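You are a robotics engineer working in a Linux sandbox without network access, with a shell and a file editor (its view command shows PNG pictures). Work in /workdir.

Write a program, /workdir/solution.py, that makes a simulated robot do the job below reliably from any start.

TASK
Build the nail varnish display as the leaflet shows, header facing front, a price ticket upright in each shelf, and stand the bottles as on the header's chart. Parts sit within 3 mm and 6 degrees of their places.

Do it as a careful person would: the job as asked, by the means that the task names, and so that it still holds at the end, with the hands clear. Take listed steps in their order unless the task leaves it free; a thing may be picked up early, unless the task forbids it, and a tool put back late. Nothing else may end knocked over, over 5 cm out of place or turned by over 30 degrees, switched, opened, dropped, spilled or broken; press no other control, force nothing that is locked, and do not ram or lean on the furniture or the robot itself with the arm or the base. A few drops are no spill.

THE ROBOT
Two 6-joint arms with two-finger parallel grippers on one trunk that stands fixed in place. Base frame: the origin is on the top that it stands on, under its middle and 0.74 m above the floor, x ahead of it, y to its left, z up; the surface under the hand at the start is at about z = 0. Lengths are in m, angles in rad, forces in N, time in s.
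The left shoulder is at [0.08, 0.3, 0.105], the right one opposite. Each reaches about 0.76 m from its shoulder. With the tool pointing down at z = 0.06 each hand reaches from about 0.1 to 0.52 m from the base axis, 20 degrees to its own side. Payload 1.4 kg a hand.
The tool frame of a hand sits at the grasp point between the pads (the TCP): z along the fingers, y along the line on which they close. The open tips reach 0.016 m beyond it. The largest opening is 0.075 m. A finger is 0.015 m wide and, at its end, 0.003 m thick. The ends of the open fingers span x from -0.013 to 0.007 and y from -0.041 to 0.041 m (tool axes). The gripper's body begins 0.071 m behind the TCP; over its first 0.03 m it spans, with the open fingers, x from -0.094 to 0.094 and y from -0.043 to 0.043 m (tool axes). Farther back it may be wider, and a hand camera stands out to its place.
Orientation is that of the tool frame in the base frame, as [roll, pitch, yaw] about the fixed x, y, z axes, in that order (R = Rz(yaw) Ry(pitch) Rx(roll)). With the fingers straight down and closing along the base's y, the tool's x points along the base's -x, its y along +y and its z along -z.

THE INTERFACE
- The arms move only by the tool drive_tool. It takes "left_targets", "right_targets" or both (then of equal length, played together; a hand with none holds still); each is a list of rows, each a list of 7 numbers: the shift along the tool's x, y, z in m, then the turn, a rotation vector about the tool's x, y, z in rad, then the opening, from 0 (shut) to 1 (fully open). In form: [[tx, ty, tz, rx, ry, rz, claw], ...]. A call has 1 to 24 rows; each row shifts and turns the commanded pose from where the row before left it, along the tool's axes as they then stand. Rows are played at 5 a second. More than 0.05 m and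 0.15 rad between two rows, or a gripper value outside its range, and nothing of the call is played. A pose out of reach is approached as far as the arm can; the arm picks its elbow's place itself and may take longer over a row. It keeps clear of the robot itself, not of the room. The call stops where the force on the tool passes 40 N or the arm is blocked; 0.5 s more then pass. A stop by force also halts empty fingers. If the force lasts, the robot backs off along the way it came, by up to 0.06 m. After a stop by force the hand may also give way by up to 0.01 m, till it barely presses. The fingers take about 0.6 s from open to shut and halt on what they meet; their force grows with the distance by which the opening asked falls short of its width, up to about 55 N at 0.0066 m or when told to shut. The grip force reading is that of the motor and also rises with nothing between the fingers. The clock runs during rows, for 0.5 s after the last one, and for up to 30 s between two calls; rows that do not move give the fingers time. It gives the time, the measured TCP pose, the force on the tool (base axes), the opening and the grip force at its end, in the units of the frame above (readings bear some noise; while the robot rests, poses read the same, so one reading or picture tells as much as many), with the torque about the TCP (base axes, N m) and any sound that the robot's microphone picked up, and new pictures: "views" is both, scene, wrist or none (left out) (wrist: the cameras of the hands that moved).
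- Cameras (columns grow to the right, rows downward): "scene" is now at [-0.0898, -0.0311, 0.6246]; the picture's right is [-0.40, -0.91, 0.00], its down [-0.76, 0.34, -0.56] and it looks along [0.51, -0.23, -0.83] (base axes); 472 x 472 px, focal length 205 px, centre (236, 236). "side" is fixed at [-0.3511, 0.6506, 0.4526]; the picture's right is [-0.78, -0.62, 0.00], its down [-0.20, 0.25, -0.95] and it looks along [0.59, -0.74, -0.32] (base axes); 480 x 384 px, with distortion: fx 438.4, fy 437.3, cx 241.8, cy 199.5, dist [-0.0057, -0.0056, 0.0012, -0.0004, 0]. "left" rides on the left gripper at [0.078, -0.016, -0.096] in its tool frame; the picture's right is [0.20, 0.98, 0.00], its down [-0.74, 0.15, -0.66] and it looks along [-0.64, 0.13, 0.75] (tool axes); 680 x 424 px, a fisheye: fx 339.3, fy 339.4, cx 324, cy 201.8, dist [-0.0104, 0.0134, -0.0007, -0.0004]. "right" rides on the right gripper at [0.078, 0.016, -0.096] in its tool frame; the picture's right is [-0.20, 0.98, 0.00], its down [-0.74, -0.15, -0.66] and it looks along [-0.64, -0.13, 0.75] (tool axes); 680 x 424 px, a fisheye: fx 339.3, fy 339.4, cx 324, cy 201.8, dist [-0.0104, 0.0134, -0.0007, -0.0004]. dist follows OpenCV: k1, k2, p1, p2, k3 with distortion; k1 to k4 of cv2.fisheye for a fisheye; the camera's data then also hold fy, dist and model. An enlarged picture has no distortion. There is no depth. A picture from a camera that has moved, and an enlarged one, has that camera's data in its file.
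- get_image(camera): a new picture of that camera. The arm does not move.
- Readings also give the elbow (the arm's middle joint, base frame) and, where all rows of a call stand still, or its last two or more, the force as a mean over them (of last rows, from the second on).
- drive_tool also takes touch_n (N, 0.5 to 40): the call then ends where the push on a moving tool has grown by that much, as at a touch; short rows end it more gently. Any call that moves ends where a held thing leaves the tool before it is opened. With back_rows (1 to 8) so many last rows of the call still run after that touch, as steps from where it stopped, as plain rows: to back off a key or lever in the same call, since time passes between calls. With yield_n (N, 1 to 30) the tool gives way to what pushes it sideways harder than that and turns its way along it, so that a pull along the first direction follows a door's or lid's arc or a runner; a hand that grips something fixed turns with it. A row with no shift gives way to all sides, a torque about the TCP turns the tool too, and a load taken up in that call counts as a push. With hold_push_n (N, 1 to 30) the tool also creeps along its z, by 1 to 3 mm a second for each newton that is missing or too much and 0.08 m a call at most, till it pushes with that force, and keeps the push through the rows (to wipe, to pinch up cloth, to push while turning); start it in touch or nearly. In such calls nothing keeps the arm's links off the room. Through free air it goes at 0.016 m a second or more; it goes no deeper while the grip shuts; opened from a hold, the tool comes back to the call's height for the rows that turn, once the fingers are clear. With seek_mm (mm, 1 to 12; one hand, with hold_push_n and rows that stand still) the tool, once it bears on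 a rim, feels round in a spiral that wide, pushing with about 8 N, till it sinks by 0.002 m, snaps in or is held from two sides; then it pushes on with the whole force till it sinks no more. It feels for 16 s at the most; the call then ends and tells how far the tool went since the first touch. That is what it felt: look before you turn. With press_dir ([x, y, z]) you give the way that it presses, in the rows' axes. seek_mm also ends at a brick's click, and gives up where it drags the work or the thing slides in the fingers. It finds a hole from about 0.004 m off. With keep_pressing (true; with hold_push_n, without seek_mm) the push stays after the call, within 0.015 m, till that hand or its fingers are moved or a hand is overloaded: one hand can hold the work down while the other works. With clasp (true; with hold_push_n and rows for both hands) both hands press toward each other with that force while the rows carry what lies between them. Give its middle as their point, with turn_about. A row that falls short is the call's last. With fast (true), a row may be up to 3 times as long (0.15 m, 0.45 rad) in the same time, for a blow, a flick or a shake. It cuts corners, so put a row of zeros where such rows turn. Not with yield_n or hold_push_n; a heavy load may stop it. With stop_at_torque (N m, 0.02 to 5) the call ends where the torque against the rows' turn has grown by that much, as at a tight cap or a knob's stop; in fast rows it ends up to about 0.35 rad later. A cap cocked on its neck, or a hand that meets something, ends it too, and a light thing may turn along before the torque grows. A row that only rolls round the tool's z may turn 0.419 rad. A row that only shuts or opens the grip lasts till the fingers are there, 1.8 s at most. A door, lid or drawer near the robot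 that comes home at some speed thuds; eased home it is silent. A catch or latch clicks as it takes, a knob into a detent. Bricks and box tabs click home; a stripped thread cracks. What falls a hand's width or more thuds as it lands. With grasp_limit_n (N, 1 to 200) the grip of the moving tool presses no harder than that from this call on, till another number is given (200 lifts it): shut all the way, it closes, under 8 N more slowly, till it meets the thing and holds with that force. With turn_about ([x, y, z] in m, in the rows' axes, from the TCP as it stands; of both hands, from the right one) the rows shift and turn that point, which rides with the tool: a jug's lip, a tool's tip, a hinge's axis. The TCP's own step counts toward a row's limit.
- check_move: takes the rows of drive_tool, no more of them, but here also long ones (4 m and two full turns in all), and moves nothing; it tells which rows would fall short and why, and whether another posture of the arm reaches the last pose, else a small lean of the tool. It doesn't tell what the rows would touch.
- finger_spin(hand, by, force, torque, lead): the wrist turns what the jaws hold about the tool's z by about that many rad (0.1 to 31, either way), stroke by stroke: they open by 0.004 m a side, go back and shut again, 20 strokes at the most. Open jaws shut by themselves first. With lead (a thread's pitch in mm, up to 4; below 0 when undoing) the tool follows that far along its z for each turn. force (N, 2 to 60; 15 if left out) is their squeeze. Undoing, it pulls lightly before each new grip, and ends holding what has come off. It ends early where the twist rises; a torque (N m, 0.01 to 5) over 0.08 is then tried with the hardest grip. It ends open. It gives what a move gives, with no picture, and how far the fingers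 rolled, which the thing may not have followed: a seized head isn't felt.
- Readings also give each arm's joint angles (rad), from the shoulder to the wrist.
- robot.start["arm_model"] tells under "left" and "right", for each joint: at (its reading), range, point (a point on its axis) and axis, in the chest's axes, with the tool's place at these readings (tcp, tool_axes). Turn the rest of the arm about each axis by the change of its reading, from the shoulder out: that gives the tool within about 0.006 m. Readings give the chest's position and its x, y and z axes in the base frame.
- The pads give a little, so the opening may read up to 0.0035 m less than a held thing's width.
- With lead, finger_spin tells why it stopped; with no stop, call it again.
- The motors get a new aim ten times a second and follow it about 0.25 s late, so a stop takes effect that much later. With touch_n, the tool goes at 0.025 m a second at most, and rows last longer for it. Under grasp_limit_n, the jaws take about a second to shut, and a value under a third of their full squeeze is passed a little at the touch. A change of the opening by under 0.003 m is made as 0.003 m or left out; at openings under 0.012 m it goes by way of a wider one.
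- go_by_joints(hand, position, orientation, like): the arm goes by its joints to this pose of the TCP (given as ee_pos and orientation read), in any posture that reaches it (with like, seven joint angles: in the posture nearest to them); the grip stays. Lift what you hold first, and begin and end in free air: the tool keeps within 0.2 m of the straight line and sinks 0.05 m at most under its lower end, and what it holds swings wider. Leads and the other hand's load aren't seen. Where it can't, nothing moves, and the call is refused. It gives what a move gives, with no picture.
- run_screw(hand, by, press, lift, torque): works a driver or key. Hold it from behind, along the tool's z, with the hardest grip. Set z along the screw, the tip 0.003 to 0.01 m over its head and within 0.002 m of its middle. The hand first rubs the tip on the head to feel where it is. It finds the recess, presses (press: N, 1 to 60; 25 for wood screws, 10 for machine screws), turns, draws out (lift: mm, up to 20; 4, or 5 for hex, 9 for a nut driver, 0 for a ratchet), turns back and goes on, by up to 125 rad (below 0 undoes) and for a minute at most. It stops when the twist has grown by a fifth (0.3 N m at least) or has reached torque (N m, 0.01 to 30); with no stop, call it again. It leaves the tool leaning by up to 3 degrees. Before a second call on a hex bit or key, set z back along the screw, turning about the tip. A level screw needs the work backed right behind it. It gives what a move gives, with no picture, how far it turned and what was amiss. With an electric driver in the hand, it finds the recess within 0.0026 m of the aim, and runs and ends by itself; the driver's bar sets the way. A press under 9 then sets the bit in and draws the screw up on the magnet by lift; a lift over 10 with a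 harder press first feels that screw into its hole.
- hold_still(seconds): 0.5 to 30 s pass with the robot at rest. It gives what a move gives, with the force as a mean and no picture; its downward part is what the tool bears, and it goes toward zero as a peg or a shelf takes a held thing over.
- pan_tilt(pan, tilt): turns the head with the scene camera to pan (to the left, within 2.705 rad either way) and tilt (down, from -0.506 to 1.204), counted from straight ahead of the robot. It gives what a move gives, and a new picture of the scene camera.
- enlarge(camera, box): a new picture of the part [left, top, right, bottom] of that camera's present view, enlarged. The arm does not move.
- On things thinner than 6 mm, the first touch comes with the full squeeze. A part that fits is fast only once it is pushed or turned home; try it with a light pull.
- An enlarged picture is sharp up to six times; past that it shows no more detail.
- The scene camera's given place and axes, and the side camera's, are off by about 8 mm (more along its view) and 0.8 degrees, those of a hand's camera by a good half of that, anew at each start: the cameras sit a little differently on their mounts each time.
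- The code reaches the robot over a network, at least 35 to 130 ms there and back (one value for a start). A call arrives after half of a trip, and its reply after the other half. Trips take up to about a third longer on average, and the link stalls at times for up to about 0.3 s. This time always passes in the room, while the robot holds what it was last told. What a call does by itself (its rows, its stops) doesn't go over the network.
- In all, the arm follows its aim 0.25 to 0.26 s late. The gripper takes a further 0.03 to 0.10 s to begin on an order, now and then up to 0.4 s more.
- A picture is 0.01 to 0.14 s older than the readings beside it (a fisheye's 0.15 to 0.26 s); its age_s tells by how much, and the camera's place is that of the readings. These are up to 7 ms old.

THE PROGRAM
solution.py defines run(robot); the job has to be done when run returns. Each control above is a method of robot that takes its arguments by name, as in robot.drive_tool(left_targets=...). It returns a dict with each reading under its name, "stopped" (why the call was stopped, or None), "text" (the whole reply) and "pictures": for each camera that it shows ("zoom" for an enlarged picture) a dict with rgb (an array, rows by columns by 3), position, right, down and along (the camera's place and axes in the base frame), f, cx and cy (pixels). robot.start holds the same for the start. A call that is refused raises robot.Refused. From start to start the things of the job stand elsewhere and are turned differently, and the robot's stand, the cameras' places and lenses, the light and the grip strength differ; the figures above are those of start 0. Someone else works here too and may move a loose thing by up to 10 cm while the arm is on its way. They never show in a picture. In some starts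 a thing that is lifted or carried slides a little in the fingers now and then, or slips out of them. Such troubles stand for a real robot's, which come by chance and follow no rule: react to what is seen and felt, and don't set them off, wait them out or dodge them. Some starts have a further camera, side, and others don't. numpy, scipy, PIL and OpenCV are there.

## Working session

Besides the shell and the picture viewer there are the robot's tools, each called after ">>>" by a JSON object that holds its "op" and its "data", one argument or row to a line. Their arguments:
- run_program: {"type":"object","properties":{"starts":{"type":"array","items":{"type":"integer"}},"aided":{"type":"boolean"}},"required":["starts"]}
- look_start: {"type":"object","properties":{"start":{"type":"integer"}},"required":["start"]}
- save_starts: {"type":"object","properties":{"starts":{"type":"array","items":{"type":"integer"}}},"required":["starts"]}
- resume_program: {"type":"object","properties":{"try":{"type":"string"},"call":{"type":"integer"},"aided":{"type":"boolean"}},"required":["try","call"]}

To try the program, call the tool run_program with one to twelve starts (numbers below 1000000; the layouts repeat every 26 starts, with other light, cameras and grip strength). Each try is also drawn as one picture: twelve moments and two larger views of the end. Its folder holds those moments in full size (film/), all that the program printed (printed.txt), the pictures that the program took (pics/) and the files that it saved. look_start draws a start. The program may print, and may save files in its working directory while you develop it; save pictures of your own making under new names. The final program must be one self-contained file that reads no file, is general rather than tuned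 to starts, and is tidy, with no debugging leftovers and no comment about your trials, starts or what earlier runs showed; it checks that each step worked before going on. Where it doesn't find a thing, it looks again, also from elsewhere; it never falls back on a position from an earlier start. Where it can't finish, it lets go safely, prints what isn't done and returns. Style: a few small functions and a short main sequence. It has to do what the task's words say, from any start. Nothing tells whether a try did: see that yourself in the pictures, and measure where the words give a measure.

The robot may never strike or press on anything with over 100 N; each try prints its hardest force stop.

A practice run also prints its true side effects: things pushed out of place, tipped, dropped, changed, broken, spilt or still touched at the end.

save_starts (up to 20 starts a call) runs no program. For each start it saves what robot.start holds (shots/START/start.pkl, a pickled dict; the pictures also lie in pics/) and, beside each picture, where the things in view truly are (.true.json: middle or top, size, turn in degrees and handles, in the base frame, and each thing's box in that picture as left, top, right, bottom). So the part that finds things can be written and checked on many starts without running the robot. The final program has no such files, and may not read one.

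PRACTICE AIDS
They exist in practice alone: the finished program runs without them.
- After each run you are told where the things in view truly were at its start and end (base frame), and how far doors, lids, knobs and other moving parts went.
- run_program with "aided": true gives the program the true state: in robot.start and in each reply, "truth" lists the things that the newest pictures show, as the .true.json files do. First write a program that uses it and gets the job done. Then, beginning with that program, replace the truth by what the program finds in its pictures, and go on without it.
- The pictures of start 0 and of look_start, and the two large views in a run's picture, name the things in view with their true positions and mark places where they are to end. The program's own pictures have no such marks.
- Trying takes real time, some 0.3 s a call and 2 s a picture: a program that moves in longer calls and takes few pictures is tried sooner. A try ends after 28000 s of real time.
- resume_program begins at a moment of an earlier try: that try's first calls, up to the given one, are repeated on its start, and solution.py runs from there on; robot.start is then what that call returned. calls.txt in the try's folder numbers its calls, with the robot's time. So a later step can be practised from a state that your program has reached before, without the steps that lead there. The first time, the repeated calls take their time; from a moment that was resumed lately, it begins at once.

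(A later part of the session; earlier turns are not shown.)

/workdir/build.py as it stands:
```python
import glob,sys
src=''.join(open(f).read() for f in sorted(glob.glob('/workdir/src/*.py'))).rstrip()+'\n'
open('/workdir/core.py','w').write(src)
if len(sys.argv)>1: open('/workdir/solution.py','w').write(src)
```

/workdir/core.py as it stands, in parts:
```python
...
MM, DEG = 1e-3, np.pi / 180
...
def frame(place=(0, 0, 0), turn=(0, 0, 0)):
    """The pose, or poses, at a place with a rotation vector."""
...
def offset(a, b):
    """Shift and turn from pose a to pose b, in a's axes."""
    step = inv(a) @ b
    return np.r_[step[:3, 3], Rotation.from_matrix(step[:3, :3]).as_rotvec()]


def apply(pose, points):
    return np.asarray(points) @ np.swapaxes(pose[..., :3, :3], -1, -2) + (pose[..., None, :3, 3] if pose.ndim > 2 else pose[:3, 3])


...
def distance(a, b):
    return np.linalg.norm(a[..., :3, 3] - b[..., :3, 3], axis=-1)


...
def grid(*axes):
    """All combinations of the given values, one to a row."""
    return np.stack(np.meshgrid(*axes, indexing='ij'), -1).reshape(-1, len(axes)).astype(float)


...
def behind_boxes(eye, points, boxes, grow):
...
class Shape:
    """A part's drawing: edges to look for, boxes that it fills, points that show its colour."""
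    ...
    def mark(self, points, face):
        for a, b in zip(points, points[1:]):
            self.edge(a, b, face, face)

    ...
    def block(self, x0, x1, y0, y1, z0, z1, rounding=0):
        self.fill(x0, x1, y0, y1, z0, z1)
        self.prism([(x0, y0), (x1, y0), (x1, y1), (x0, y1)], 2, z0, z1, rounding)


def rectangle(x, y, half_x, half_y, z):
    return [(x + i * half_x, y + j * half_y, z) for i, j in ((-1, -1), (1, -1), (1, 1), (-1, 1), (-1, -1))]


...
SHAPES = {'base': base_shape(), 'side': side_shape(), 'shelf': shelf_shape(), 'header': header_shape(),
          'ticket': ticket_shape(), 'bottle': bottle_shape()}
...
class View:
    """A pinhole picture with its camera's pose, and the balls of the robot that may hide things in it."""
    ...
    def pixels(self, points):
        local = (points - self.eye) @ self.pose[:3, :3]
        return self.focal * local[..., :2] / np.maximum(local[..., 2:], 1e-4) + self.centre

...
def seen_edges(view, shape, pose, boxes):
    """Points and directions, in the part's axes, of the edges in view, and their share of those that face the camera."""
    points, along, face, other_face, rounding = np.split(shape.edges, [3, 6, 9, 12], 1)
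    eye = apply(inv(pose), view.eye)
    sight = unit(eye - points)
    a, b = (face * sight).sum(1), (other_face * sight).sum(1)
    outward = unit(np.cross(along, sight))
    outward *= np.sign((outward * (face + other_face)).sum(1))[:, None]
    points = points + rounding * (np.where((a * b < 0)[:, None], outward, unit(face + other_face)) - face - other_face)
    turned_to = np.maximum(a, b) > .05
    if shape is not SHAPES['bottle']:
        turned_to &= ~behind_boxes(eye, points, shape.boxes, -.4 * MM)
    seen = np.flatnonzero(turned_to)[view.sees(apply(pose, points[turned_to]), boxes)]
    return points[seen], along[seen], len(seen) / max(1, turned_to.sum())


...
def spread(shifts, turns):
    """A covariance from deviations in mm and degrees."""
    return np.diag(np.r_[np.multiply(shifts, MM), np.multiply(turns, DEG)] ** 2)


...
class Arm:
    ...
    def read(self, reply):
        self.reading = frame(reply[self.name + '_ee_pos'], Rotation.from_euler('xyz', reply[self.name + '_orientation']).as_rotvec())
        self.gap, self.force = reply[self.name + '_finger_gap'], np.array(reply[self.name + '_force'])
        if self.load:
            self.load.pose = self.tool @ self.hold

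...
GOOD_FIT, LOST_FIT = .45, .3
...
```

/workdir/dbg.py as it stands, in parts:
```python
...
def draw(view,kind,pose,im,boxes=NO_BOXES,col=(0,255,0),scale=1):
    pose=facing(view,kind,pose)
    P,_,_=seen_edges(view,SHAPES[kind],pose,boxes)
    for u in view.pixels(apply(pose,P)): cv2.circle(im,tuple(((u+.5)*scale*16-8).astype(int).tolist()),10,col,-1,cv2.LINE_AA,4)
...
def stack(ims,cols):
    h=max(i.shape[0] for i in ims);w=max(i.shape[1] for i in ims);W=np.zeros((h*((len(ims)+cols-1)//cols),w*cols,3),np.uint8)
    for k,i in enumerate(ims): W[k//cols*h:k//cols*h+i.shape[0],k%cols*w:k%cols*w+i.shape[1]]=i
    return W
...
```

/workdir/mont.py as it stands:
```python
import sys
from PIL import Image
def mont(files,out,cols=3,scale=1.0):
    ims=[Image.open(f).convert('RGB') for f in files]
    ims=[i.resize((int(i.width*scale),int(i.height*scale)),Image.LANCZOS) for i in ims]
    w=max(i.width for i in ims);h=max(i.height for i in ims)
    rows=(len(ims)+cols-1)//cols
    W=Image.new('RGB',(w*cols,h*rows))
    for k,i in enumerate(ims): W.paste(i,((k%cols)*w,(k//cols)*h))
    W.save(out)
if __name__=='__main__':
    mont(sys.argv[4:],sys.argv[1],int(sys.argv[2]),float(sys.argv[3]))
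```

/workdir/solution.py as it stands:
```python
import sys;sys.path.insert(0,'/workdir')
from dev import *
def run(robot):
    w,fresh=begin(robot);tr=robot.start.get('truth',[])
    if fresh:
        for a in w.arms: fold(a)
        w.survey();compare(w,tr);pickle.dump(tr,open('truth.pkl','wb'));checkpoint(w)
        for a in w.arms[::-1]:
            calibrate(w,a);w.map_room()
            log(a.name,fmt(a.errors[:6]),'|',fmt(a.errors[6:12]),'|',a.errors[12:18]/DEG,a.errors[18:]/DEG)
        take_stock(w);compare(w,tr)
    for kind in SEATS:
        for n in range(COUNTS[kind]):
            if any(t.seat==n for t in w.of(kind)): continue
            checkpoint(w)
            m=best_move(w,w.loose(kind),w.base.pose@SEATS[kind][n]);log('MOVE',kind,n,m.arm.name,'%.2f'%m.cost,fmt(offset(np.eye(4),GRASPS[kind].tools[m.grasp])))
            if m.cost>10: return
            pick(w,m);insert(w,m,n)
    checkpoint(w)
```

>>> {"op": "run_program", "data": {
  "starts": [19],
  "aided": true
}}

```text
start 19: the program crashed; ended at 669 s after 248 calls; force stops 1, the hardest at 125 N; side effects: display shelf is still touched; picture: runs/016_start19/film.png
truly, at the start (base frame, m): black display base middle [0.298, 0.041, 0.013], turned -89.0 degrees; purple stepped side middle [0.415, -0.108, 0.062], turned -97.0 degrees; purple stepped side middle [0.408, -0.164, 0.062], turned -97.0 degrees; white shelf bar middle [0.241, 0.273, 0.008], turned -78.0 degrees; white shelf bar middle [0.353, 0.37, 0.008], turned 113.0 degrees; white shelf bar middle [0.565, 0.067, 0.008], turned -175.0 degrees; pink header card middle [0.536, 0.228, 0.074], turned -67.0 degrees; yellow price ticket middle [0.375, -0.302, 0.023], turned -81.0 degrees; yellow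 price ticket middle [0.425, -0.294, 0.023], turned -81.0 degrees; yellow price ticket middle [0.474, -0.287, 0.023], turned -81.0 degrees; red nail varnish middle [0.173, -0.178, 0.033], turned -64.0 degrees; pink nail varnish middle [0.292, -0.228, 0.033], turned -80.0 degrees; orange nail varnish middle [0.164, -0.251, 0.033], turned -85.0 degrees; yellow nail varnish middle [0.285, -0.102, 0.033], turned -81.0 degrees; green nail varnish middle [0.168, -0.06, 0.033], turned -128.0 degrees; teal nail varnish middle [0.292, -0.283, 0.033], turned 45.0 degrees
truly, at the end (base frame, m): black display base middle [0.298, 0.04, 0.013], turned -89.0 degrees; purple stepped side middle [0.3, -0.03, 0.063], turned -89.0 degrees; purple stepped side middle [0.297, 0.11, 0.063], turned -89.0 degrees; white shelf bar middle [0.243, 0.038, 0.039], turned -89.0 degrees; white shelf bar middle [0.282, 0.039, 0.073], turned -91.0 degrees; white shelf bar middle [0.565, 0.067, 0.008], turned -175.0 degrees; pink header card middle [0.536, 0.228, 0.074], turned -67.0 degrees; yellow price ticket middle [0.375, -0.302, 0.023], turned -81.0 degrees; yellow price ticket middle [0.425, -0.294, 0.023], turned -81.0 degrees; yellow price ticket middle [0.474, -0.287, 0.023], turned -81.0 degrees; red nail varnish middle [0.173, -0.178, 0.033], turned -64.0 degrees; pink nail varnish middle [0.292, -0.228, 0.033], turned -80.0 degrees; orange nail varnish middle [0.164, -0.251, 0.033], turned -85.0 degrees; yellow nail varnish middle [0.285, -0.102, 0.033], turned -81.0 degrees; green nail varnish middle [0.168, -0.06, 0.033], turned -128.0 degrees; teal nail varnish middle [0.292, -0.283, 0.033], turned 45.0 degrees
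Traceback (most recent call last):
  File "solution.py", line 18, in run
    pick(w,m);insert(w,m,n)
              ~~~~~~^^^^^^^
  File "/workdir/core.py", line 1154, in insert
    release(arm, grasps.openings[move.grasp], grasps.back)
    ~~~~~~~^^^^^^^^^^^^^^^^^^^^^^^^^^^^^^^^^^^^^^^^^^^^^^^
  File "/workdir/core.py", line 1161, in release
    arm.grip(opening)
    ~~~~~~~~^^^^^^^^^
  File "/workdir/core.py", line 664, in grip
    self.play([self.aimed] * 3, **options)
    ~~~~~~~~~^^^^^^^^^^^^^^^^^^^^^^^^^^^^^
  File "/workdir/core.py", line 638, in play
    raise Trouble(f'{self.name} arm: {reply["stopped"]}')
core.Trouble: left arm: stopped in row 1 (left hand): the force on the tool passed its limit at 125 N (the readings are from after the stop); the commanded pose is now the measured one
```

```bash
cd /workdir; cut -c1-190 runs/016_start19/log.txt | tail -n +12
```

```text
  68   77 c31 right -7.8 -0.7 -0.8 -0.9 -0.9 -0.4 | -2.2 -0.9 1.7 -0.1 0.2 0.3 | [-0.202  0.014  0.432 -0.914  1.954  0.954] [-0.034  0.085  0.038 -0.059  0.003 -0.028]
  75   89 c34 look 010 left ba:0.75/0.97 
  80   96 c37 look 011 left ba:0.76/0.97 
  86  104 c40 look 012 left ba:0.80/0.97 
  88  107 c42 look 013 left ba:0.78/0.87 
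  94  111 c44 look 014 left ba:0.69/0.96 he:0.82/0.64 si:0.54/0.80 ti:0.52/0.41 ti:0.55/0.79 bo:0.49/0.44 bo:0.59/0.81 bo:0.52/1.00 bo:0.66/0.34 bo:0.72/0.22 bo:0.56/0.64 sh:0.74/1.00 
  99  117 c46 look 015 left ba:0.75/0.93 si:0.53/0.80 ti:0.62/0.11 ti:0.33/0.80 bo:0.54/0.90 bo:0.55/0.91 bo:0.40/0.24 bo:0.56/0.98 bo:0.53/1.00 bo:0.56/0.57 bo:0.52/1.00 bo:0.53/1.00 sh:0.7
 103  121 c48 look 016 left ba:0.80/0.83 he:0.76/0.11 si:0.57/0.55 ti:0.24/0.14 bo:0.58/0.33 bo:0.66/0.17 bo:0.57/0.53 sh:0.80/1.00 si:0.43/0.09 
 107  126 c50 look 017 left ba:0.81/0.74 he:0.70/0.07 si:0.65/0.41 bo:0.60/0.14 sh:0.80/1.00 sh:0.74/0.17 sh:0.69/0.41 
 108  126 c50 left 4.5 0.2 -5.5 0.5 -0.8 -0.6 | -4.0 1.0 1.3 -0.0 0.2 0.6 | [0.369 0.146 0.333 2.219 0.629 2.691] [-0.094  0.068  0.103  0.024  0.012  0.038]
 118  140 c54 look 018 right ti:0.91/0.84 ti:0.70/0.84 ti:0.86/1.00 bo:0.55/0.23 bo:0.62/1.00 bo:0.62/1.00 si:0.01/0.83 LOST side
 128  154 c58 look 019 left ba:0.78/0.07 he:0.81/1.00 bo:0.47/0.55 sh:0.75/0.96 sh:0.72/0.14 
 133  160 c60 look 020 left ba:0.60/0.12 sh:0.60/0.09 
 139  168 c63 look 021 left bo:0.64/0.88 bo:0.71/0.76 bo:0.54/1.00 bo:0.80/0.43 
 149  181 c67 look 022 right ba:0.64/0.35 he:0.56/0.07 si:0.69/0.61 ti:0.96/0.96 ti:0.93/0.73 bo:0.52/0.34 sh:0.58/0.69 sh:0.79/0.09 
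 154  187 c69 look 023 right he:0.78/0.68 si:0.61/0.58 sh:0.60/0.77 sh:0.42/0.18 
 162  199 c72 look 024 left ba:0.66/0.09 he:0.39/0.21 sh:0.70/0.38 
 168  204 c74 look 025 left sh:0.75/0.23 sh:0.75/0.38 
 175  215 c77 look 026 right ti:0.76/1.00 ti:0.83/1.00 ti:0.68/0.84 
 182  226 c80 look 027 left sh:0.74/0.26 sh:0.72/0.61 
 190  238 c84 look 028 right ba:0.75/0.77 he:0.75/0.64 si:0.66/0.79 ti:0.81/0.29 ti:0.95/0.48 bo:0.63/1.00 bo:0.59/0.67 bo:0.69/0.66 bo:0.64/0.45 bo:0.49/0.14 bo:0.56/1.00 bo:0.81/1.00 bo:0.
 195  243 c86 look 029 right ba:0.77/0.58 he:0.62/0.29 si:0.72/0.76 ti:0.70/0.42 ti:0.96/0.65 ti:0.60/0.30 bo:0.68/0.57 bo:0.38/0.18 sh:0.31/0.64 sh:0.75/0.17 si:0.70/0.68 
 199  249 c88 look 030 right ti:0.79/0.66 ti:0.78/0.45 ti:0.28/0.17 
 205  260 c91 look 031 left he:0.73/0.76 sh:0.90/0.93 sh:0.40/0.79 
 211  271 c94 look 032 right ti:0.71/0.21 
 218  282 c97 look 033 left sh:0.35/0.09 
 226  294 c100 look 034 right ba:0.43/0.19 he:0.74/0.84 si:0.63/0.69 ti:0.80/0.34 ti:0.84/0.48 bo:0.56/1.00 sh:0.51/0.85 sh:0.77/0.48 
 229  299 c102 look 035 right ba:0.74/0.29 he:0.68/0.29 si:0.66/0.55 ti:0.95/0.25 ti:0.62/0.25 bo:0.32/0.75 sh:0.52/0.97 sh:0.74/0.29 si:0.69/0.84 
 230  299 c102 err ba(-5,3) si(-5,4) si(-5,4) sh(-7,3) sh(-4,3) sh(-5,2) he(-7,1) ti(-2,-1) ti(-4,3) ti(-4,4) bo(-5,2) bo(-5,3) bo(-7,1) bo(-6,2) bo(-5,3) bo(-4,3)
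 230  299 c102 CHECKPOINT
 230  299 c102 MOVE side 0 right 0.59 -0.0 18.0 62.9 -110.4 110.4 29.6
 236  310 c106 look 036 right si:0.58/0.64 ti:0.79/0.79 ti:0.77/0.37 ti:0.81/0.80 sh:0.08/0.07 si:0.69/0.70 
 239  316 c108   settle 2 1.3 0.2 1.0 0.1 0.2 -0.0
 243  326 c111   settle 3 -0.8 0.1 0.0 0.1 0.0 0.0
 247  330 c114 look 037 right si*:0.74/0.39 si:0.55/0.60 ti:0.79/0.80 ti:0.80/0.80 
 254  338 c117 look 038 right ba:0.74/0.32 si*:0.61/0.39 he:0.84/0.61 si:0.69/0.54 sh:0.81/0.23 
 260  346 c120   settle 3 -1.3 -0.4 0.3 0.1 -0.1 -0.1
 262  346 c121 look 039 right ba:0.72/0.26 si*:0.70/0.38 he:0.83/0.61 si:0.69/0.54 sh:0.80/0.20 
 268  355 c124   settle 3 0.4 -0.1 0.3 0.2 0.0 -0.0
 269  355 c125 look 040 right ba:0.77/0.27 si*:0.70/0.39 he:0.83/0.61 si:0.69/0.54 sh:0.80/0.18 
 272  359 c126 PRINT entry -0.007617131924812719
 275  361 c127 PRINT home 0.005030427826267985
 276  361 c128 look 041 right ba:0.79/0.28 si*:0.57/0.25 he:0.81/0.51 si:0.70/0.51 sh:0.68/0.14 
 280  367 c131 look 042 right ba:0.80/0.33 he:0.71/0.25 si:0.69/0.68 sh:0.78/0.49 sh:0.72/0.11 si0:0.55/0.69 
 280  367 c131 CHECKPOINT
 280  367 c131 MOVE side 1 right 0.49 -0.0 18.0 62.9 -110.4 110.4 29.6
 284  374 c134 look 043 right si:0.71/0.69 ti:0.78/0.54 ti:0.80/0.80 sh:0.62/0.68 
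 285  377 c135   settle 1 1.1 -0.2 0.1 0.1 -0.2 -0.1
 289  386 c138   settle 3 0.3 -0.6 0.5 0.0 0.1 -0.1
 294  391 c141 look 044 right si*:0.67/0.39 ti:0.79/0.80 sh:0.51/0.40 
 299  396 c143 look 045 right ba:0.73/0.19 si*:0.70/0.40 he:0.89/0.55 ti:0.77/0.29 ti:0.71/0.78 bo:0.69/1.00 sh:0.80/1.00 si0:0.82/0.05 
 306  405 c146   settle 3 -0.7 0.3 1.2 0.0 -0.1 -0.1
 307  405 c147 look 046 right ba:0.71/0.18 si*:0.59/0.40 he:0.89/0.58 ti:0.76/0.22 ti:0.70/0.80 bo:0.70/1.00 sh:0.81/1.00 si0:0.77/0.05 
 313  414 c150   settle 3 -2.3 1.0 -2.6 -0.2 -0.3 0.1
 315  414 c151 look 047 right ba:0.74/0.19 si*:0.69/0.39 he:0.89/0.56 ti:0.75/0.16 ti:0.71/0.77 bo:0.69/1.00 sh:0.80/1.00 si0:0.77/0.05 
 318  418 c152 PRINT entry 0.0029657761703648575
 321  422 c153 PRINT home 0.005884983509100005
 323  422 c154 look 048 right ba:0.74/0.23 si*:0.62/0.24 he:0.89/0.53 ti:0.77/0.16 ti:0.74/0.79 bo:0.61/1.00 sh:0.78/1.00 
 327  427 c157 look 049 right ba:0.77/0.28 he:0.89/0.65 si1:0.73/0.72 ti:0.77/0.59 ti:0.72/0.76 bo:0.69/1.00 bo:0.88/0.12 sh:0.79/1.00 si0:0.76/0.15 
 327  427 c157 CHECKPOINT
 327  427 c157 MOVE shelf 0 left 1.48 -2.7 0.0 22.5 0.0 160.0 0.0
 336  442 c162 look 050 left ba:0.73/0.22 he:0.81/0.24 si1:0.55/0.29 ti:0.10/0.60 bo:0.36/0.55 bo:0.42/0.11 bo:0.50/0.53 bo:0.47/0.23 sh:0.47/0.36 sh:0.80/0.85 sh:0.75/0.18 si0:0.51/0.42 LOS
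 337  446 c163   settle 1 -0.4 -0.2 1.9 0.3 0.2 -0.2
 340  452 c165   settle 2 -0.5 -0.9 -0.6 0.0 -0.1 -0.0
 345  457 c168 look 051 left ba:0.70/0.11 sh*:0.68/0.78 he:0.77/0.15 si1:0.61/0.14 bo:0.58/0.15 sh:0.57/0.61 sh:0.76/0.12 si0:0.46/0.32 
 353  465 c171 look 052 left ba:0.71/0.10 sh*:0.68/0.79 si1:0.54/0.28 bo:0.51/0.76 bo:0.45/0.72 bo:0.57/0.75 bo:0.48/0.76 bo:0.57/0.57 bo:0.45/0.44 bo:0.60/0.47 si0:0.84/0.08 
 357  472 c173   settle 2 -0.1 -0.2 0.3 0.1 0.3 -0.1
 359  472 c174 look 053 left ba:0.71/0.19 sh*:0.69/0.79 si1:0.51/0.32 bo:0.51/0.72 bo:0.47/0.72 bo:0.55/0.78 bo:0.50/0.77 bo:0.51/0.60 bo:0.42/0.43 bo:0.63/0.47 si0:0.86/0.07 
 365  481 c177   settle 3 -1.6 0.3 -1.1 0.1 -0.1 0.0
 367  481 c178 look 054 left ba:0.73/0.20 sh*:0.68/0.78 si1:0.56/0.32 bo:0.51/0.74 bo:0.45/0.72 bo:0.56/0.73 bo:0.49/0.79 bo:0.56/0.58 bo:0.46/0.43 bo:0.61/0.43 si0:0.86/0.07 
 371  486 c179 PRINT entry 0.008172906372511186
 373  486 c180 look 055 left ba:0.72/0.19 sh*:0.69/0.78 si1:0.50/0.32 bo:0.47/0.70 bo:0.46/0.72 bo:0.56/0.77 bo:0.48/0.74 bo:0.52/0.57 bo:0.43/0.42 bo:0.54/0.48 si0:0.84/0.07 
 380  495 c183   settle 3 1.1 -1.2 1.3 0.1 0.3 -0.0
 382  498 c184 PRINT entry 0.006750720470826591
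 384  498 c185 look 056 left ba:0.72/0.19 sh*:0.69/0.81 si1:0.49/0.29 bo:0.46/0.69 bo:0.46/0.69 bo:0.58/0.82 bo:0.51/0.73 bo:0.56/0.60 bo:0.45/0.42 bo:0.54/0.52 si0:0.85/0.07 
 389  505 c187   settle 2 -0.1 -0.2 0.5 0.1 0.1 -0.0
 392  508 c188 PRINT entry 0.0075964145194752815
 394  508 c189 look 057 left ba:0.72/0.19 sh*:0.68/0.78 si1:0.48/0.31 bo:0.47/0.70 bo:0.46/0.68 bo:0.56/0.76 bo:0.49/0.78 bo:0.53/0.56 bo:0.42/0.42 bo:0.48/0.38 si0:0.85/0.07 
 400  517 c192   settle 3 -0.1 -0.1 -0.1 0.1 0.0 0.0
 403  520 c193 PRINT entry 0.008523569050684496
 405  520 c194 look 058 left ba:0.72/0.19 sh*:0.68/0.79 si1:0.50/0.31 bo:0.47/0.70 bo:0.42/0.67 bo:0.56/0.76 bo:0.52/0.78 bo:0.54/0.57 bo:0.46/0.42 bo:0.51/0.38 si0:0.84/0.07 
 411  529 c197   settle 3 1.0 0.1 -0.2 0.0 0.1 -0.1
 414  533 c198 PRINT home 0.004974073402355495
 416  533 c199 look 059 left ba:0.72/0.18 sh*:0.68/0.79 si1:0.44/0.31 bo:0.53/0.60 bo:0.42/0.67 bo:0.54/0.86 bo:0.52/0.61 bo:0.55/0.59 bo:0.48/0.39 bo:0.52/0.48 si0:0.83/0.10 
 421  539 c202 look 060 left ba:0.71/0.24 si1:0.68/0.19 bo:0.49/0.75 bo:0.47/0.71 bo:0.55/1.00 bo:0.56/0.51 bo:0.54/0.71 bo:0.49/0.44 bo:0.58/0.81 sh0:0.77/0.84 si0:0.82/0.14 
 421  539 c202 CHECKPOINT
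 421  539 c202 MOVE shelf 1 left 1.21 -2.7 0.0 22.5 0.0 160.0 0.0
 428  553 c206 look 061 left sh:0.74/0.86 
 430  559 c208   settle 2 0.8 0.1 -0.4 0.2 -0.0 -0.2
 433  565 c210   settle 2 0.4 -1.0 -0.5 0.2 -0.0 -0.2
 436  569 c213 look 062 left sh*:0.66/0.75 
 448  582 c217 look 063 left ba:0.66/0.08 sh*:0.67/0.78 si1:0.72/0.10 bo:0.53/1.00 bo:0.59/0.52 bo:0.54/1.00 bo:0.58/0.14 bo:0.46/0.46 bo:0.62/0.48 sh0:0.79/0.53 si0:0.76/0.08 ti:0.57/0.69 
 457  592 c220   settle 3 -6.6 2.5 -8.7 -1.4 -1.6 0.5
 459  592 c221 look 064 left ba:0.64/0.08 sh*:0.67/0.78 si1:0.74/0.09 bo:0.55/1.00 bo:0.58/0.50 bo:0.55/1.00 bo:0.61/0.20 bo:0.44/0.45 bo:0.66/0.55 sh0:0.76/0.65 si0:0.68/0.07 ti:0.50/0.80 
 469  602 c224   settle 3 -5.4 2.3 -4.0 -0.8 -1.3 0.4
 471  602 c225 look 065 left ba:0.64/0.07 sh*:0.66/0.78 si1:0.65/0.10 bo:0.56/1.00 bo:0.41/0.57 bo:0.54/1.00 bo:0.32/0.30 bo:0.27/0.45 bo:0.66/0.57 sh0:0.73/0.54 si0:0.27/0.06 ti:0.22/0.78 
 477  608 c226 PRINT entry 0.014892070221046372
 480  608 c227 look 066 left ba:0.48/0.08 sh*:0.65/0.78 si1:0.60/0.09 bo:0.26/1.00 bo:0.44/0.60 bo:0.55/1.00 bo:0.16/0.88 bo:0.15/0.42 bo:0.59/0.59 sh0:0.40/0.48 si0:0.22/0.05 ti:0.30/0.68 L
 490  619 c230   settle 3 -4.5 1.0 -3.0 -0.3 -1.2 0.3
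 494  622 c231 PRINT entry 0.014279942313848788
 497  622 c232 look 067 left ba:0.49/0.06 sh*:0.63/0.79 si1:0.55/0.10 bo:0.36/0.48 bo:0.54/1.00 bo:0.17/0.42 bo:0.53/0.67 sh0:0.40/0.47 ti:0.15/0.72 LOST ticket
 508  633 c235   settle 3 -3.8 0.9 -2.8 -0.4 -1.2 0.5
 512  636 c236 PRINT entry 0.014063433733078518
 515  636 c237 look 068 left sh*:0.61/0.83 si1:0.54/0.10 bo:0.29/0.43 bo:0.55/1.00 bo:0.09/0.41 bo:0.51/0.63 sh0:0.39/0.46 
 526  647 c240   settle 3 -4.9 1.5 -1.7 -0.5 -1.2 0.5
 530  651 c241 PRINT entry 0.01412819168599114
 533  651 c242 look 069 left sh*:0.60/0.87 si1:0.49/0.10 bo:0.17/0.42 bo:0.56/1.00 bo:0.02/0.36 bo:0.49/0.53 sh0:0.38/0.46 
 544  662 c245   settle 3 -4.3 1.7 -1.3 -0.2 -1.0 0.6
 549  666 c246 PRINT home 0.01983167118950274
 553  666 c247 look 070 left sh*:0.60/0.89 si1:0.55/0.09 bo:0.27/0.33 bo:0.13/0.20 bo:0.56/1.00 bo:0.01/0.23 bo:0.45/0.51 sh0:0.38/0.46 
 556  669 c248 STOPPED stopped in row 1 (left hand): the force on the tool passed its limit at 125 N (the readings are from after the stop); the commanded pose is now the measured one
```

View /workdir/runs/016_start19/film.png

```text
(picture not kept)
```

```bash
cd /workdir; R=runs/016_start19; python3 mont.py pics/a.png 3 0.78 $R/looks/040.jpg $R/looks/042.jpg $R/looks/054.jpg $R/looks/060.jpg $R/looks/063.jpg $R/looks/064.jpg; ls $R/film
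```

```text
00_0s.png
01_33s.png
02_62s.png
03_102s.png
04_140s.png
05_180s.png
06_215s.png
07_282s.png
08_355s.png
09_441s.png
10_548s.png
11_669s.png
```

View /workdir/pics/a.png

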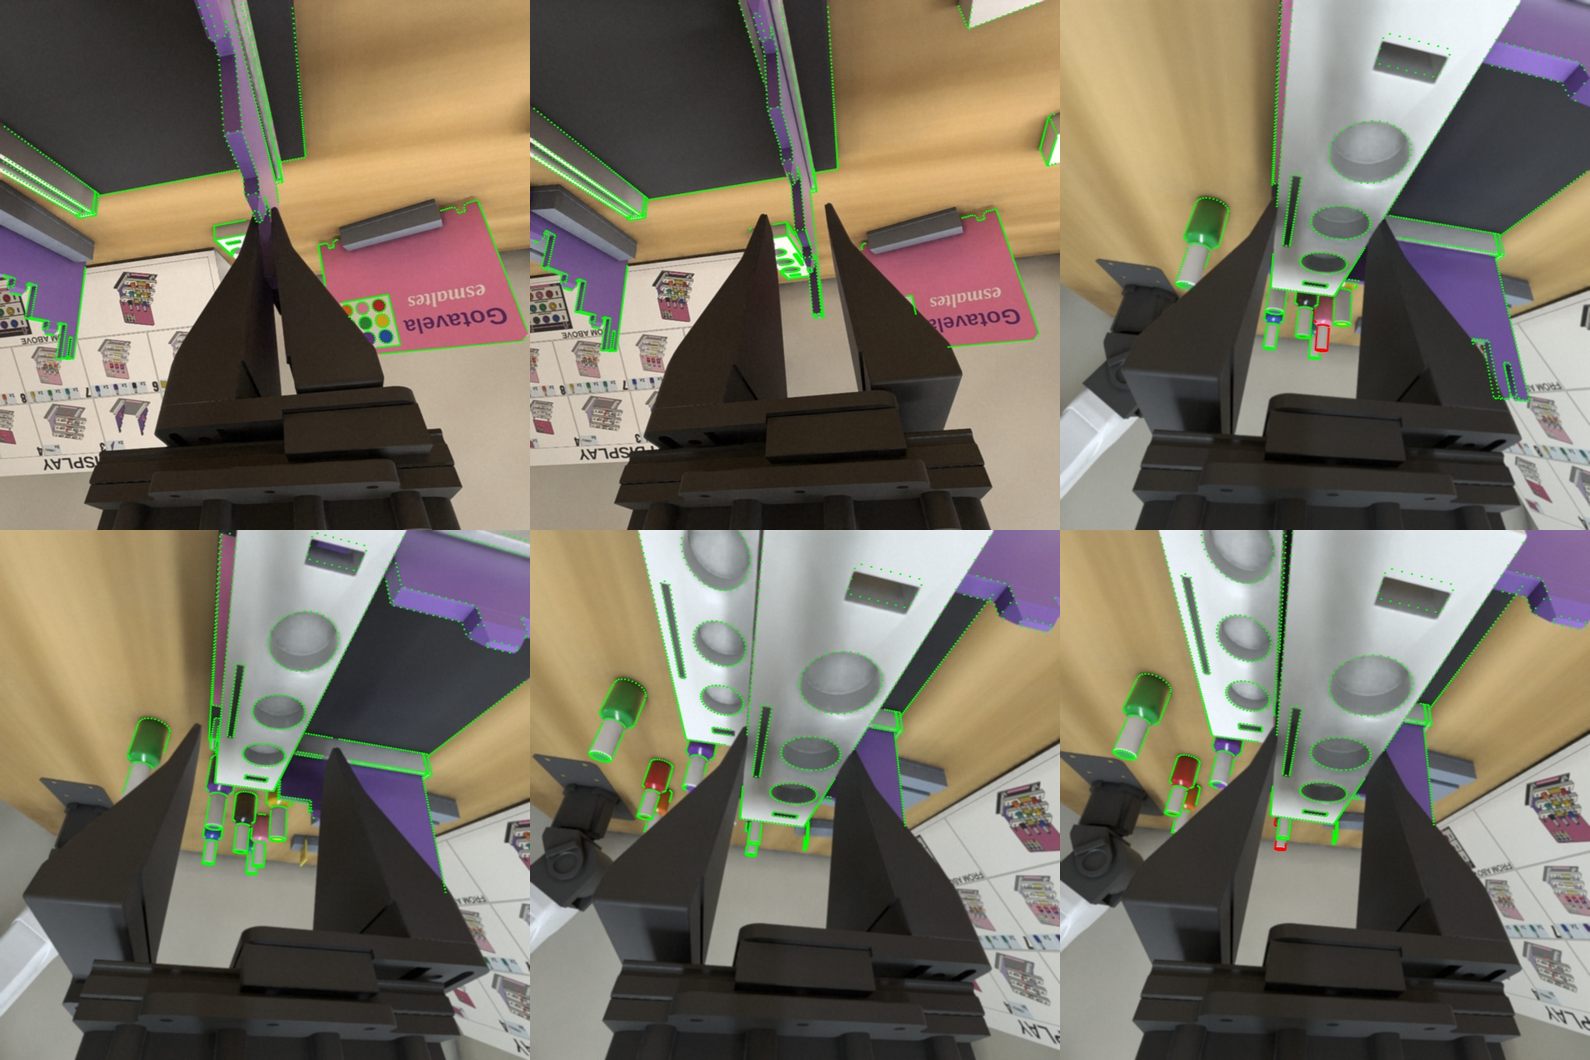

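```bash
cd /workdir; cat > t7.py <<'E'
from dbg import *
def load_look(f):
    L=pickle.load(open(f,'rb'));rgb=cv2.imdecode(L['rgb'],1)
    K=np.array([[L['focal'],0,L['centre'][0]],[0,L['focal'],L['centre'][1]],[0,0,1]])
    return L,View(rgb,L['pose'],K,L['balls']),rgb
def show(f,box=None,scale=2,kinds=None):
    L,v,rgb=load_look(f);im=cv2.resize(rgb[...,::-1].copy(),None,fx=scale,fy=scale,interpolation=cv2.INTER_CUBIC)
    for (k,P,q,seat,load),b in zip(L['fits'],L['boxes']):
        if kinds is None or k in kinds: draw(v,k,P,im,b,(0,255,0) if q>GOOD_FIT else (0,0,255),scale)
    return im if box is None else im[box[1]*scale:box[3]*scale,box[0]*scale:box[2]*scale]
if __name__=='__main__':
    R='runs/016_start19/looks/'
    cv2.imwrite('pics/a.png',stack([show(R+'054.pkl',(240,0,680,420),2),show(R+'060.pkl',(240,0,680,420),2)],2))
E
python3 t7.py
```

```text
(no output)
```

View /workdir/pics/a.png

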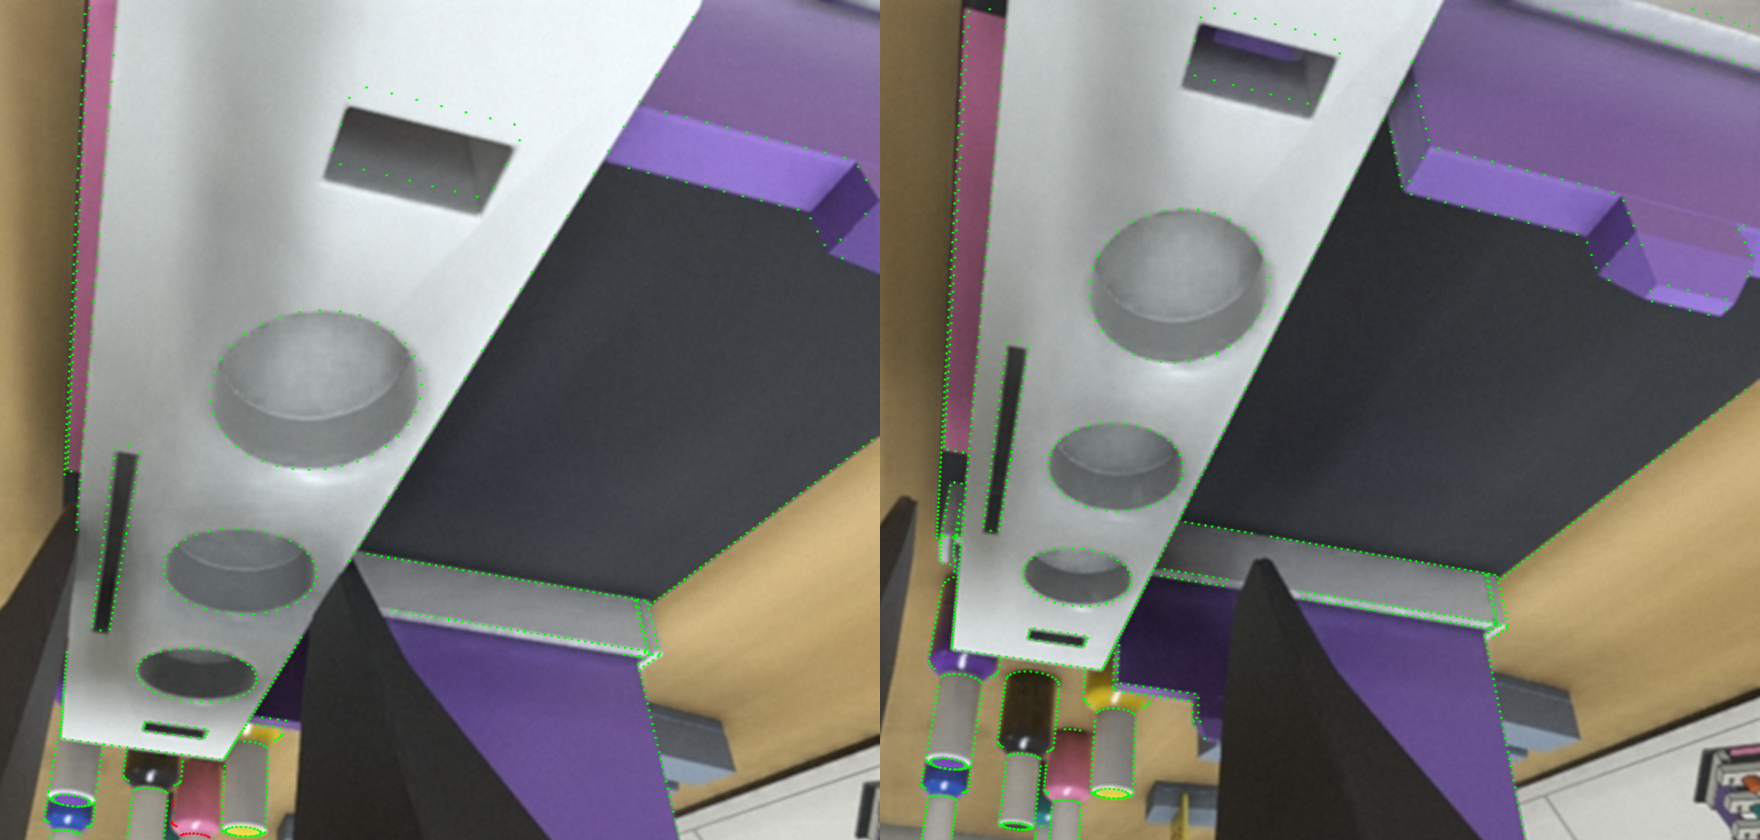

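```bash
cd /workdir; cat > t9.py <<'E'
from t7 import *
def rectify(v,rgb,P,z,xr,yr,s=8):
    g=grid(np.arange(*yr,1/s)[::-1],np.arange(*xr,1/s),[z])[:,[1,0,2]]*MM
    u=v.pixels(apply(P,g)).reshape(int((yr[1]-yr[0])*s),-1,2).astype(np.float32)
    return cv2.remap(rgb[...,::-1].copy(),u,None,cv2.INTER_CUBIC)
if __name__=='__main__':
  R='runs/016_start19/looks/';out=[]
  for n in ('017','019','031','060','061','014'):
    L,v,rgb=load_look(R+n+'.pkl')
    c=[(q/distance(P,v.pose),P) for k,P,q,s,l in L['fits'] if k=='shelf' and q>.7];P=max(c,key=lambda x:x[0])[1]
    im=rectify(v,rgb,P,16,(-92,92),(-25,25),8)
    for e in SHAPES['shelf'].edges:
        if e[2]>.0155: cv2.circle(im,(int((e[0]/MM+92)*8),int((25-e[1]/MM)*8)),1,(0,200,0),-1)
    out.append(im);print(n,distance(P,v.pose))
  cv2.imwrite('pics/a.png',stack(out[:4],1))
E
python3 t9.py
```

```text
017 0.33745384198116773
019 0.3253077422530689
031 0.29682375212618556
060 0.15791214102519754
061 0.16562177055911914
014 0.5259162693173316
```

View /workdir/pics/a.png

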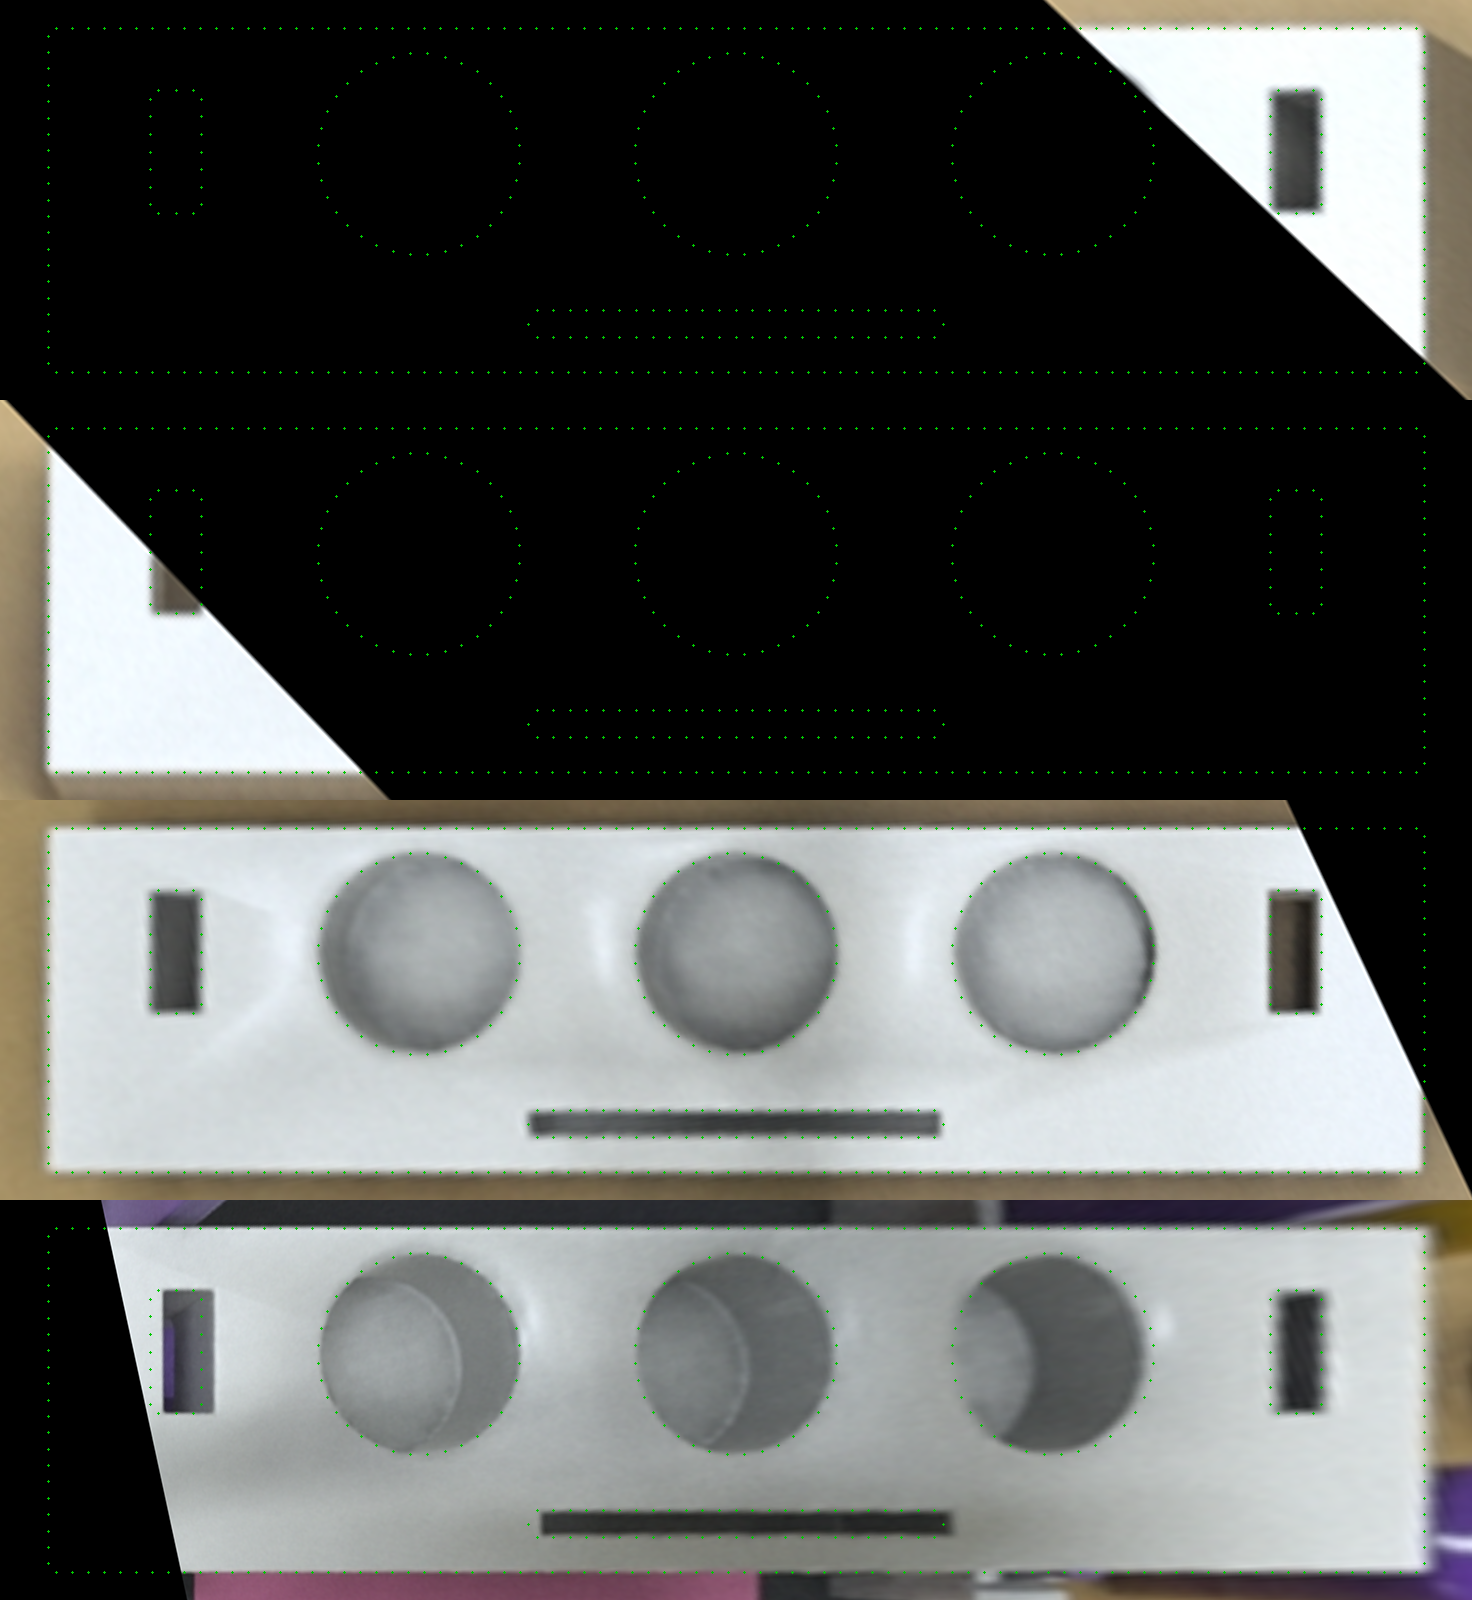

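```bash
cd /workdir; cat > t10.py <<'E'
from t7 import *
R='runs/016_start19/looks/'
D=[]
for n in ('050','051','054','060','061','062','063','031','019'):
    L,v,rgb=load_look(R+n+'.pkl')
    c=[(q/distance(P,v.pose),P,b) for (k,P,q,s,l),b in zip(L['fits'],L['boxes']) if k=='shelf' and q>.6];_,P,b=max(c,key=lambda x:x[0]);D.append((v,P,b))
def shape(z,r,sp=39.6,y=5.7):
    s = Shape('white', grid((-80, -58, -20, 20, 58, 80), (-8, 16), (16,)))
    s.block(-86, 86, -21.5, 21.5, 0, 16)
    s.mark(rectangle(0, -15.5, 25.9, 1.7, 16), Z)
    for x in (-70, 70): s.mark(rectangle(x, 6, 3.2, 7.7, 16), Z)
    for x in (-sp, 0, sp): s.mark(arc(x, y, z, r, pieces=36), Z)
    SHAPES['shelf']=s
    q=[];dx=[]
    for v,P,b in D:
        f=max((Fit(v,'shelf',P@frame(X*d),P,spread((3,3,3),(2,2,2)),b) for d in (0,1.5e-3,-1.5e-3)),key=lambda f:f.quality);q.append(f.quality);dx.append(offset(P,f.pose)[0]/MM)
    print(z,r,sp,y,'%.3f'%np.mean(q),np.array(q),np.array(dx).round(1))
for z in (16,15,14.5,14,13.5,13): shape(z,12.65)
for r in (12.4,12.5,12.8): shape(14,r)
for sp in (39.4,39.8,40): shape(14,12.65,sp)
for y in (5.5,6): shape(14,12.65,39.6,y)
E
python3 t10.py
```

```text
16 12.65 39.6 5.7 0.751 [0.799 0.683 0.681 0.775 0.809 0.662 0.674 0.902 0.769] [ 0.   0.   0.  -0.  -1.2 -0.   0.  -0.   0. ]
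15 12.65 39.6 5.7 0.837 [0.902 0.826 0.799 0.859 0.894 0.769 0.787 0.929 0.769] [ 1.3  1.5  1.5  1.3  0.   1.4  1.5 -0.3  0. ]
14.5 12.65 39.6 5.7 0.837 [0.902 0.826 0.799 0.859 0.894 0.769 0.787 0.929 0.769] [ 1.3  1.5  1.5  1.3  0.   1.4  1.5 -0.3  0. ]
14 12.65 39.6 5.7 0.837 [0.902 0.826 0.799 0.859 0.894 0.769 0.787 0.929 0.769] [ 1.3  1.5  1.5  1.3  0.   1.4  1.5 -0.3  0. ]
13.5 12.65 39.6 5.7 0.837 [0.902 0.826 0.799 0.859 0.894 0.769 0.787 0.929 0.769] [ 1.3  1.5  1.5  1.3  0.   1.4  1.5 -0.3  0. ]
13 12.65 39.6 5.7 0.837 [0.902 0.826 0.799 0.859 0.894 0.769 0.787 0.929 0.769] [ 1.3  1.5  1.5  1.3  0.   1.4  1.5 -0.3  0. ]
14 12.4 39.6 5.7 0.837 [0.902 0.826 0.799 0.859 0.894 0.769 0.787 0.929 0.769] [ 1.3  1.5  1.5  1.3  0.   1.4  1.5 -0.3  0. ]
14 12.5 39.6 5.7 0.837 [0.902 0.826 0.799 0.859 0.894 0.769 0.787 0.929 0.769] [ 1.3  1.5  1.5  1.3  0.   1.4  1.5 -0.3  0. ]
14 12.8 39.6 5.7 0.837 [0.902 0.826 0.799 0.859 0.894 0.769 0.787 0.929 0.769] [ 1.3  1.5  1.5  1.3  0.   1.4  1.5 -0.3  0. ]
14 12.65 39.4 5.7 0.837 [0.902 0.826 0.799 0.859 0.894 0.769 0.787 0.929 0.769] [ 1.3  1.5  1.5  1.3  0.   1.4  1.5 -0.3  0. ]
14 12.65 39.8 5.7 0.837 [0.902 0.826 0.799 0.859 0.894 0.769 0.787 0.929 0.769] [ 1.3  1.5  1.5  1.3  0.   1.4  1.5 -0.3  0. ]
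14 12.65 40 5.7 0.837 [0.902 0.826 0.799 0.859 0.894 0.769 0.787 0.929 0.769] [ 1.3  1.5  1.5  1.3  0.   1.4  1.5 -0.3  0. ]
14 12.65 39.6 5.5 0.837 [0.902 0.826 0.799 0.859 0.894 0.769 0.787 0.929 0.769] [ 1.3  1.5  1.5  1.3  0.   1.4  1.5 -0.3  0. ]
14 12.65 39.6 6 0.837 [0.902 0.826 0.799 0.859 0.894 0.769 0.787 0.929 0.769] [ 1.3  1.5  1.5  1.3  0.   1.4  1.5 -0.3  0. ]
```

```bash
cd /workdir; python3 - <<'E'
p='src/3_vision.py';s=open(p).read()
s=s.replace("""    turned_to = np.maximum(a, b) > .05
    if shape is not SHAPES['bottle']:
        turned_to &= ~behind_boxes(eye, points, shape.boxes, -.4 * MM)
""","""    turned_to = (np.maximum(a, b) > .05) & ((a == b) | ~behind_boxes(eye, points, shape.boxes, -.4 * MM))
""")
open(p,'w').write(s)
E
python3 build.py; python3 t10.py
```

```text
16 12.65 39.6 5.7 0.751 [0.799 0.683 0.681 0.775 0.809 0.662 0.674 0.902 0.769] [ 0.   0.   0.  -0.  -1.2 -0.   0.  -0.   0. ]
15 12.65 39.6 5.7 0.782 [0.836 0.736 0.728 0.799 0.839 0.715 0.721 0.898 0.769] [ 1.2  1.5  1.5  1.3 -0.   1.4  1.5 -0.1  0. ]
14.5 12.65 39.6 5.7 0.777 [0.835 0.73  0.722 0.802 0.83  0.703 0.708 0.892 0.769] [ 1.2  1.5  1.5  1.3 -0.   1.4  1.5 -0.1  0. ]
14 12.65 39.6 5.7 0.732 [0.787 0.676 0.661 0.757 0.78  0.632 0.643 0.885 0.769] [ 1.2  1.5  1.5  1.3 -0.   1.4  1.5 -0.1  0. ]
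13.5 12.65 39.6 5.7 0.689 [0.725 0.628 0.61  0.693 0.72  0.578 0.597 0.878 0.769] [ 1.2  1.5  1.5  1.3 -0.   1.4  1.5 -0.1  0. ]
13 12.65 39.6 5.7 0.672 [0.692 0.619 0.6   0.659 0.692 0.564 0.583 0.869 0.769] [ 1.3  1.5  1.5  1.3  0.   1.4  1.5 -0.2  0. ]
14 12.4 39.6 5.7 0.715 [0.769 0.659 0.641 0.739 0.76  0.62  0.625 0.855 0.769] [ 1.2  1.5  1.5  1.3 -0.   1.4  1.5 -0.1  0. ]
14 12.5 39.6 5.7 0.724 [0.777 0.668 0.65  0.748 0.77  0.625 0.634 0.871 0.769] [ 1.2  1.5  1.5  1.3 -0.   1.4  1.5 -0.1  0. ]
14 12.8 39.6 5.7 0.737 [0.789 0.68  0.671 0.761 0.783 0.637 0.654 0.889 0.769] [ 1.3  1.5  1.5  1.3  0.   1.4  1.5 -0.2  0. ]
14 12.65 39.4 5.7 0.725 [0.777 0.67  0.659 0.746 0.77  0.628 0.64  0.867 0.769] [ 1.3  1.5  1.5  1.3  0.   1.4  1.5 -0.1  0. ]
14 12.65 39.8 5.7 0.736 [0.793 0.676 0.661 0.764 0.783 0.633 0.644 0.902 0.769] [ 1.2  1.5  1.5  1.2 -0.   1.4  1.5 -0.2  0. ]
14 12.65 40 5.7 0.736 [0.794 0.671 0.657 0.763 0.783 0.642 0.639 0.909 0.769] [ 1.2  1.5  1.5  1.2  0.   2.3  1.5 -0.2  0. ]
14 12.65 39.6 5.5 0.714 [0.764 0.66  0.642 0.73  0.755 0.618 0.627 0.862 0.769] [ 1.2  1.5  1.5  1.3 -0.   1.4  1.5 -0.1  0. ]
14 12.65 39.6 6 0.753 [0.812 0.696 0.688 0.785 0.804 0.656 0.666 0.898 0.769] [ 1.3  1.5  1.5  1.3  0.   1.4  1.5 -0.2  0. ]
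```

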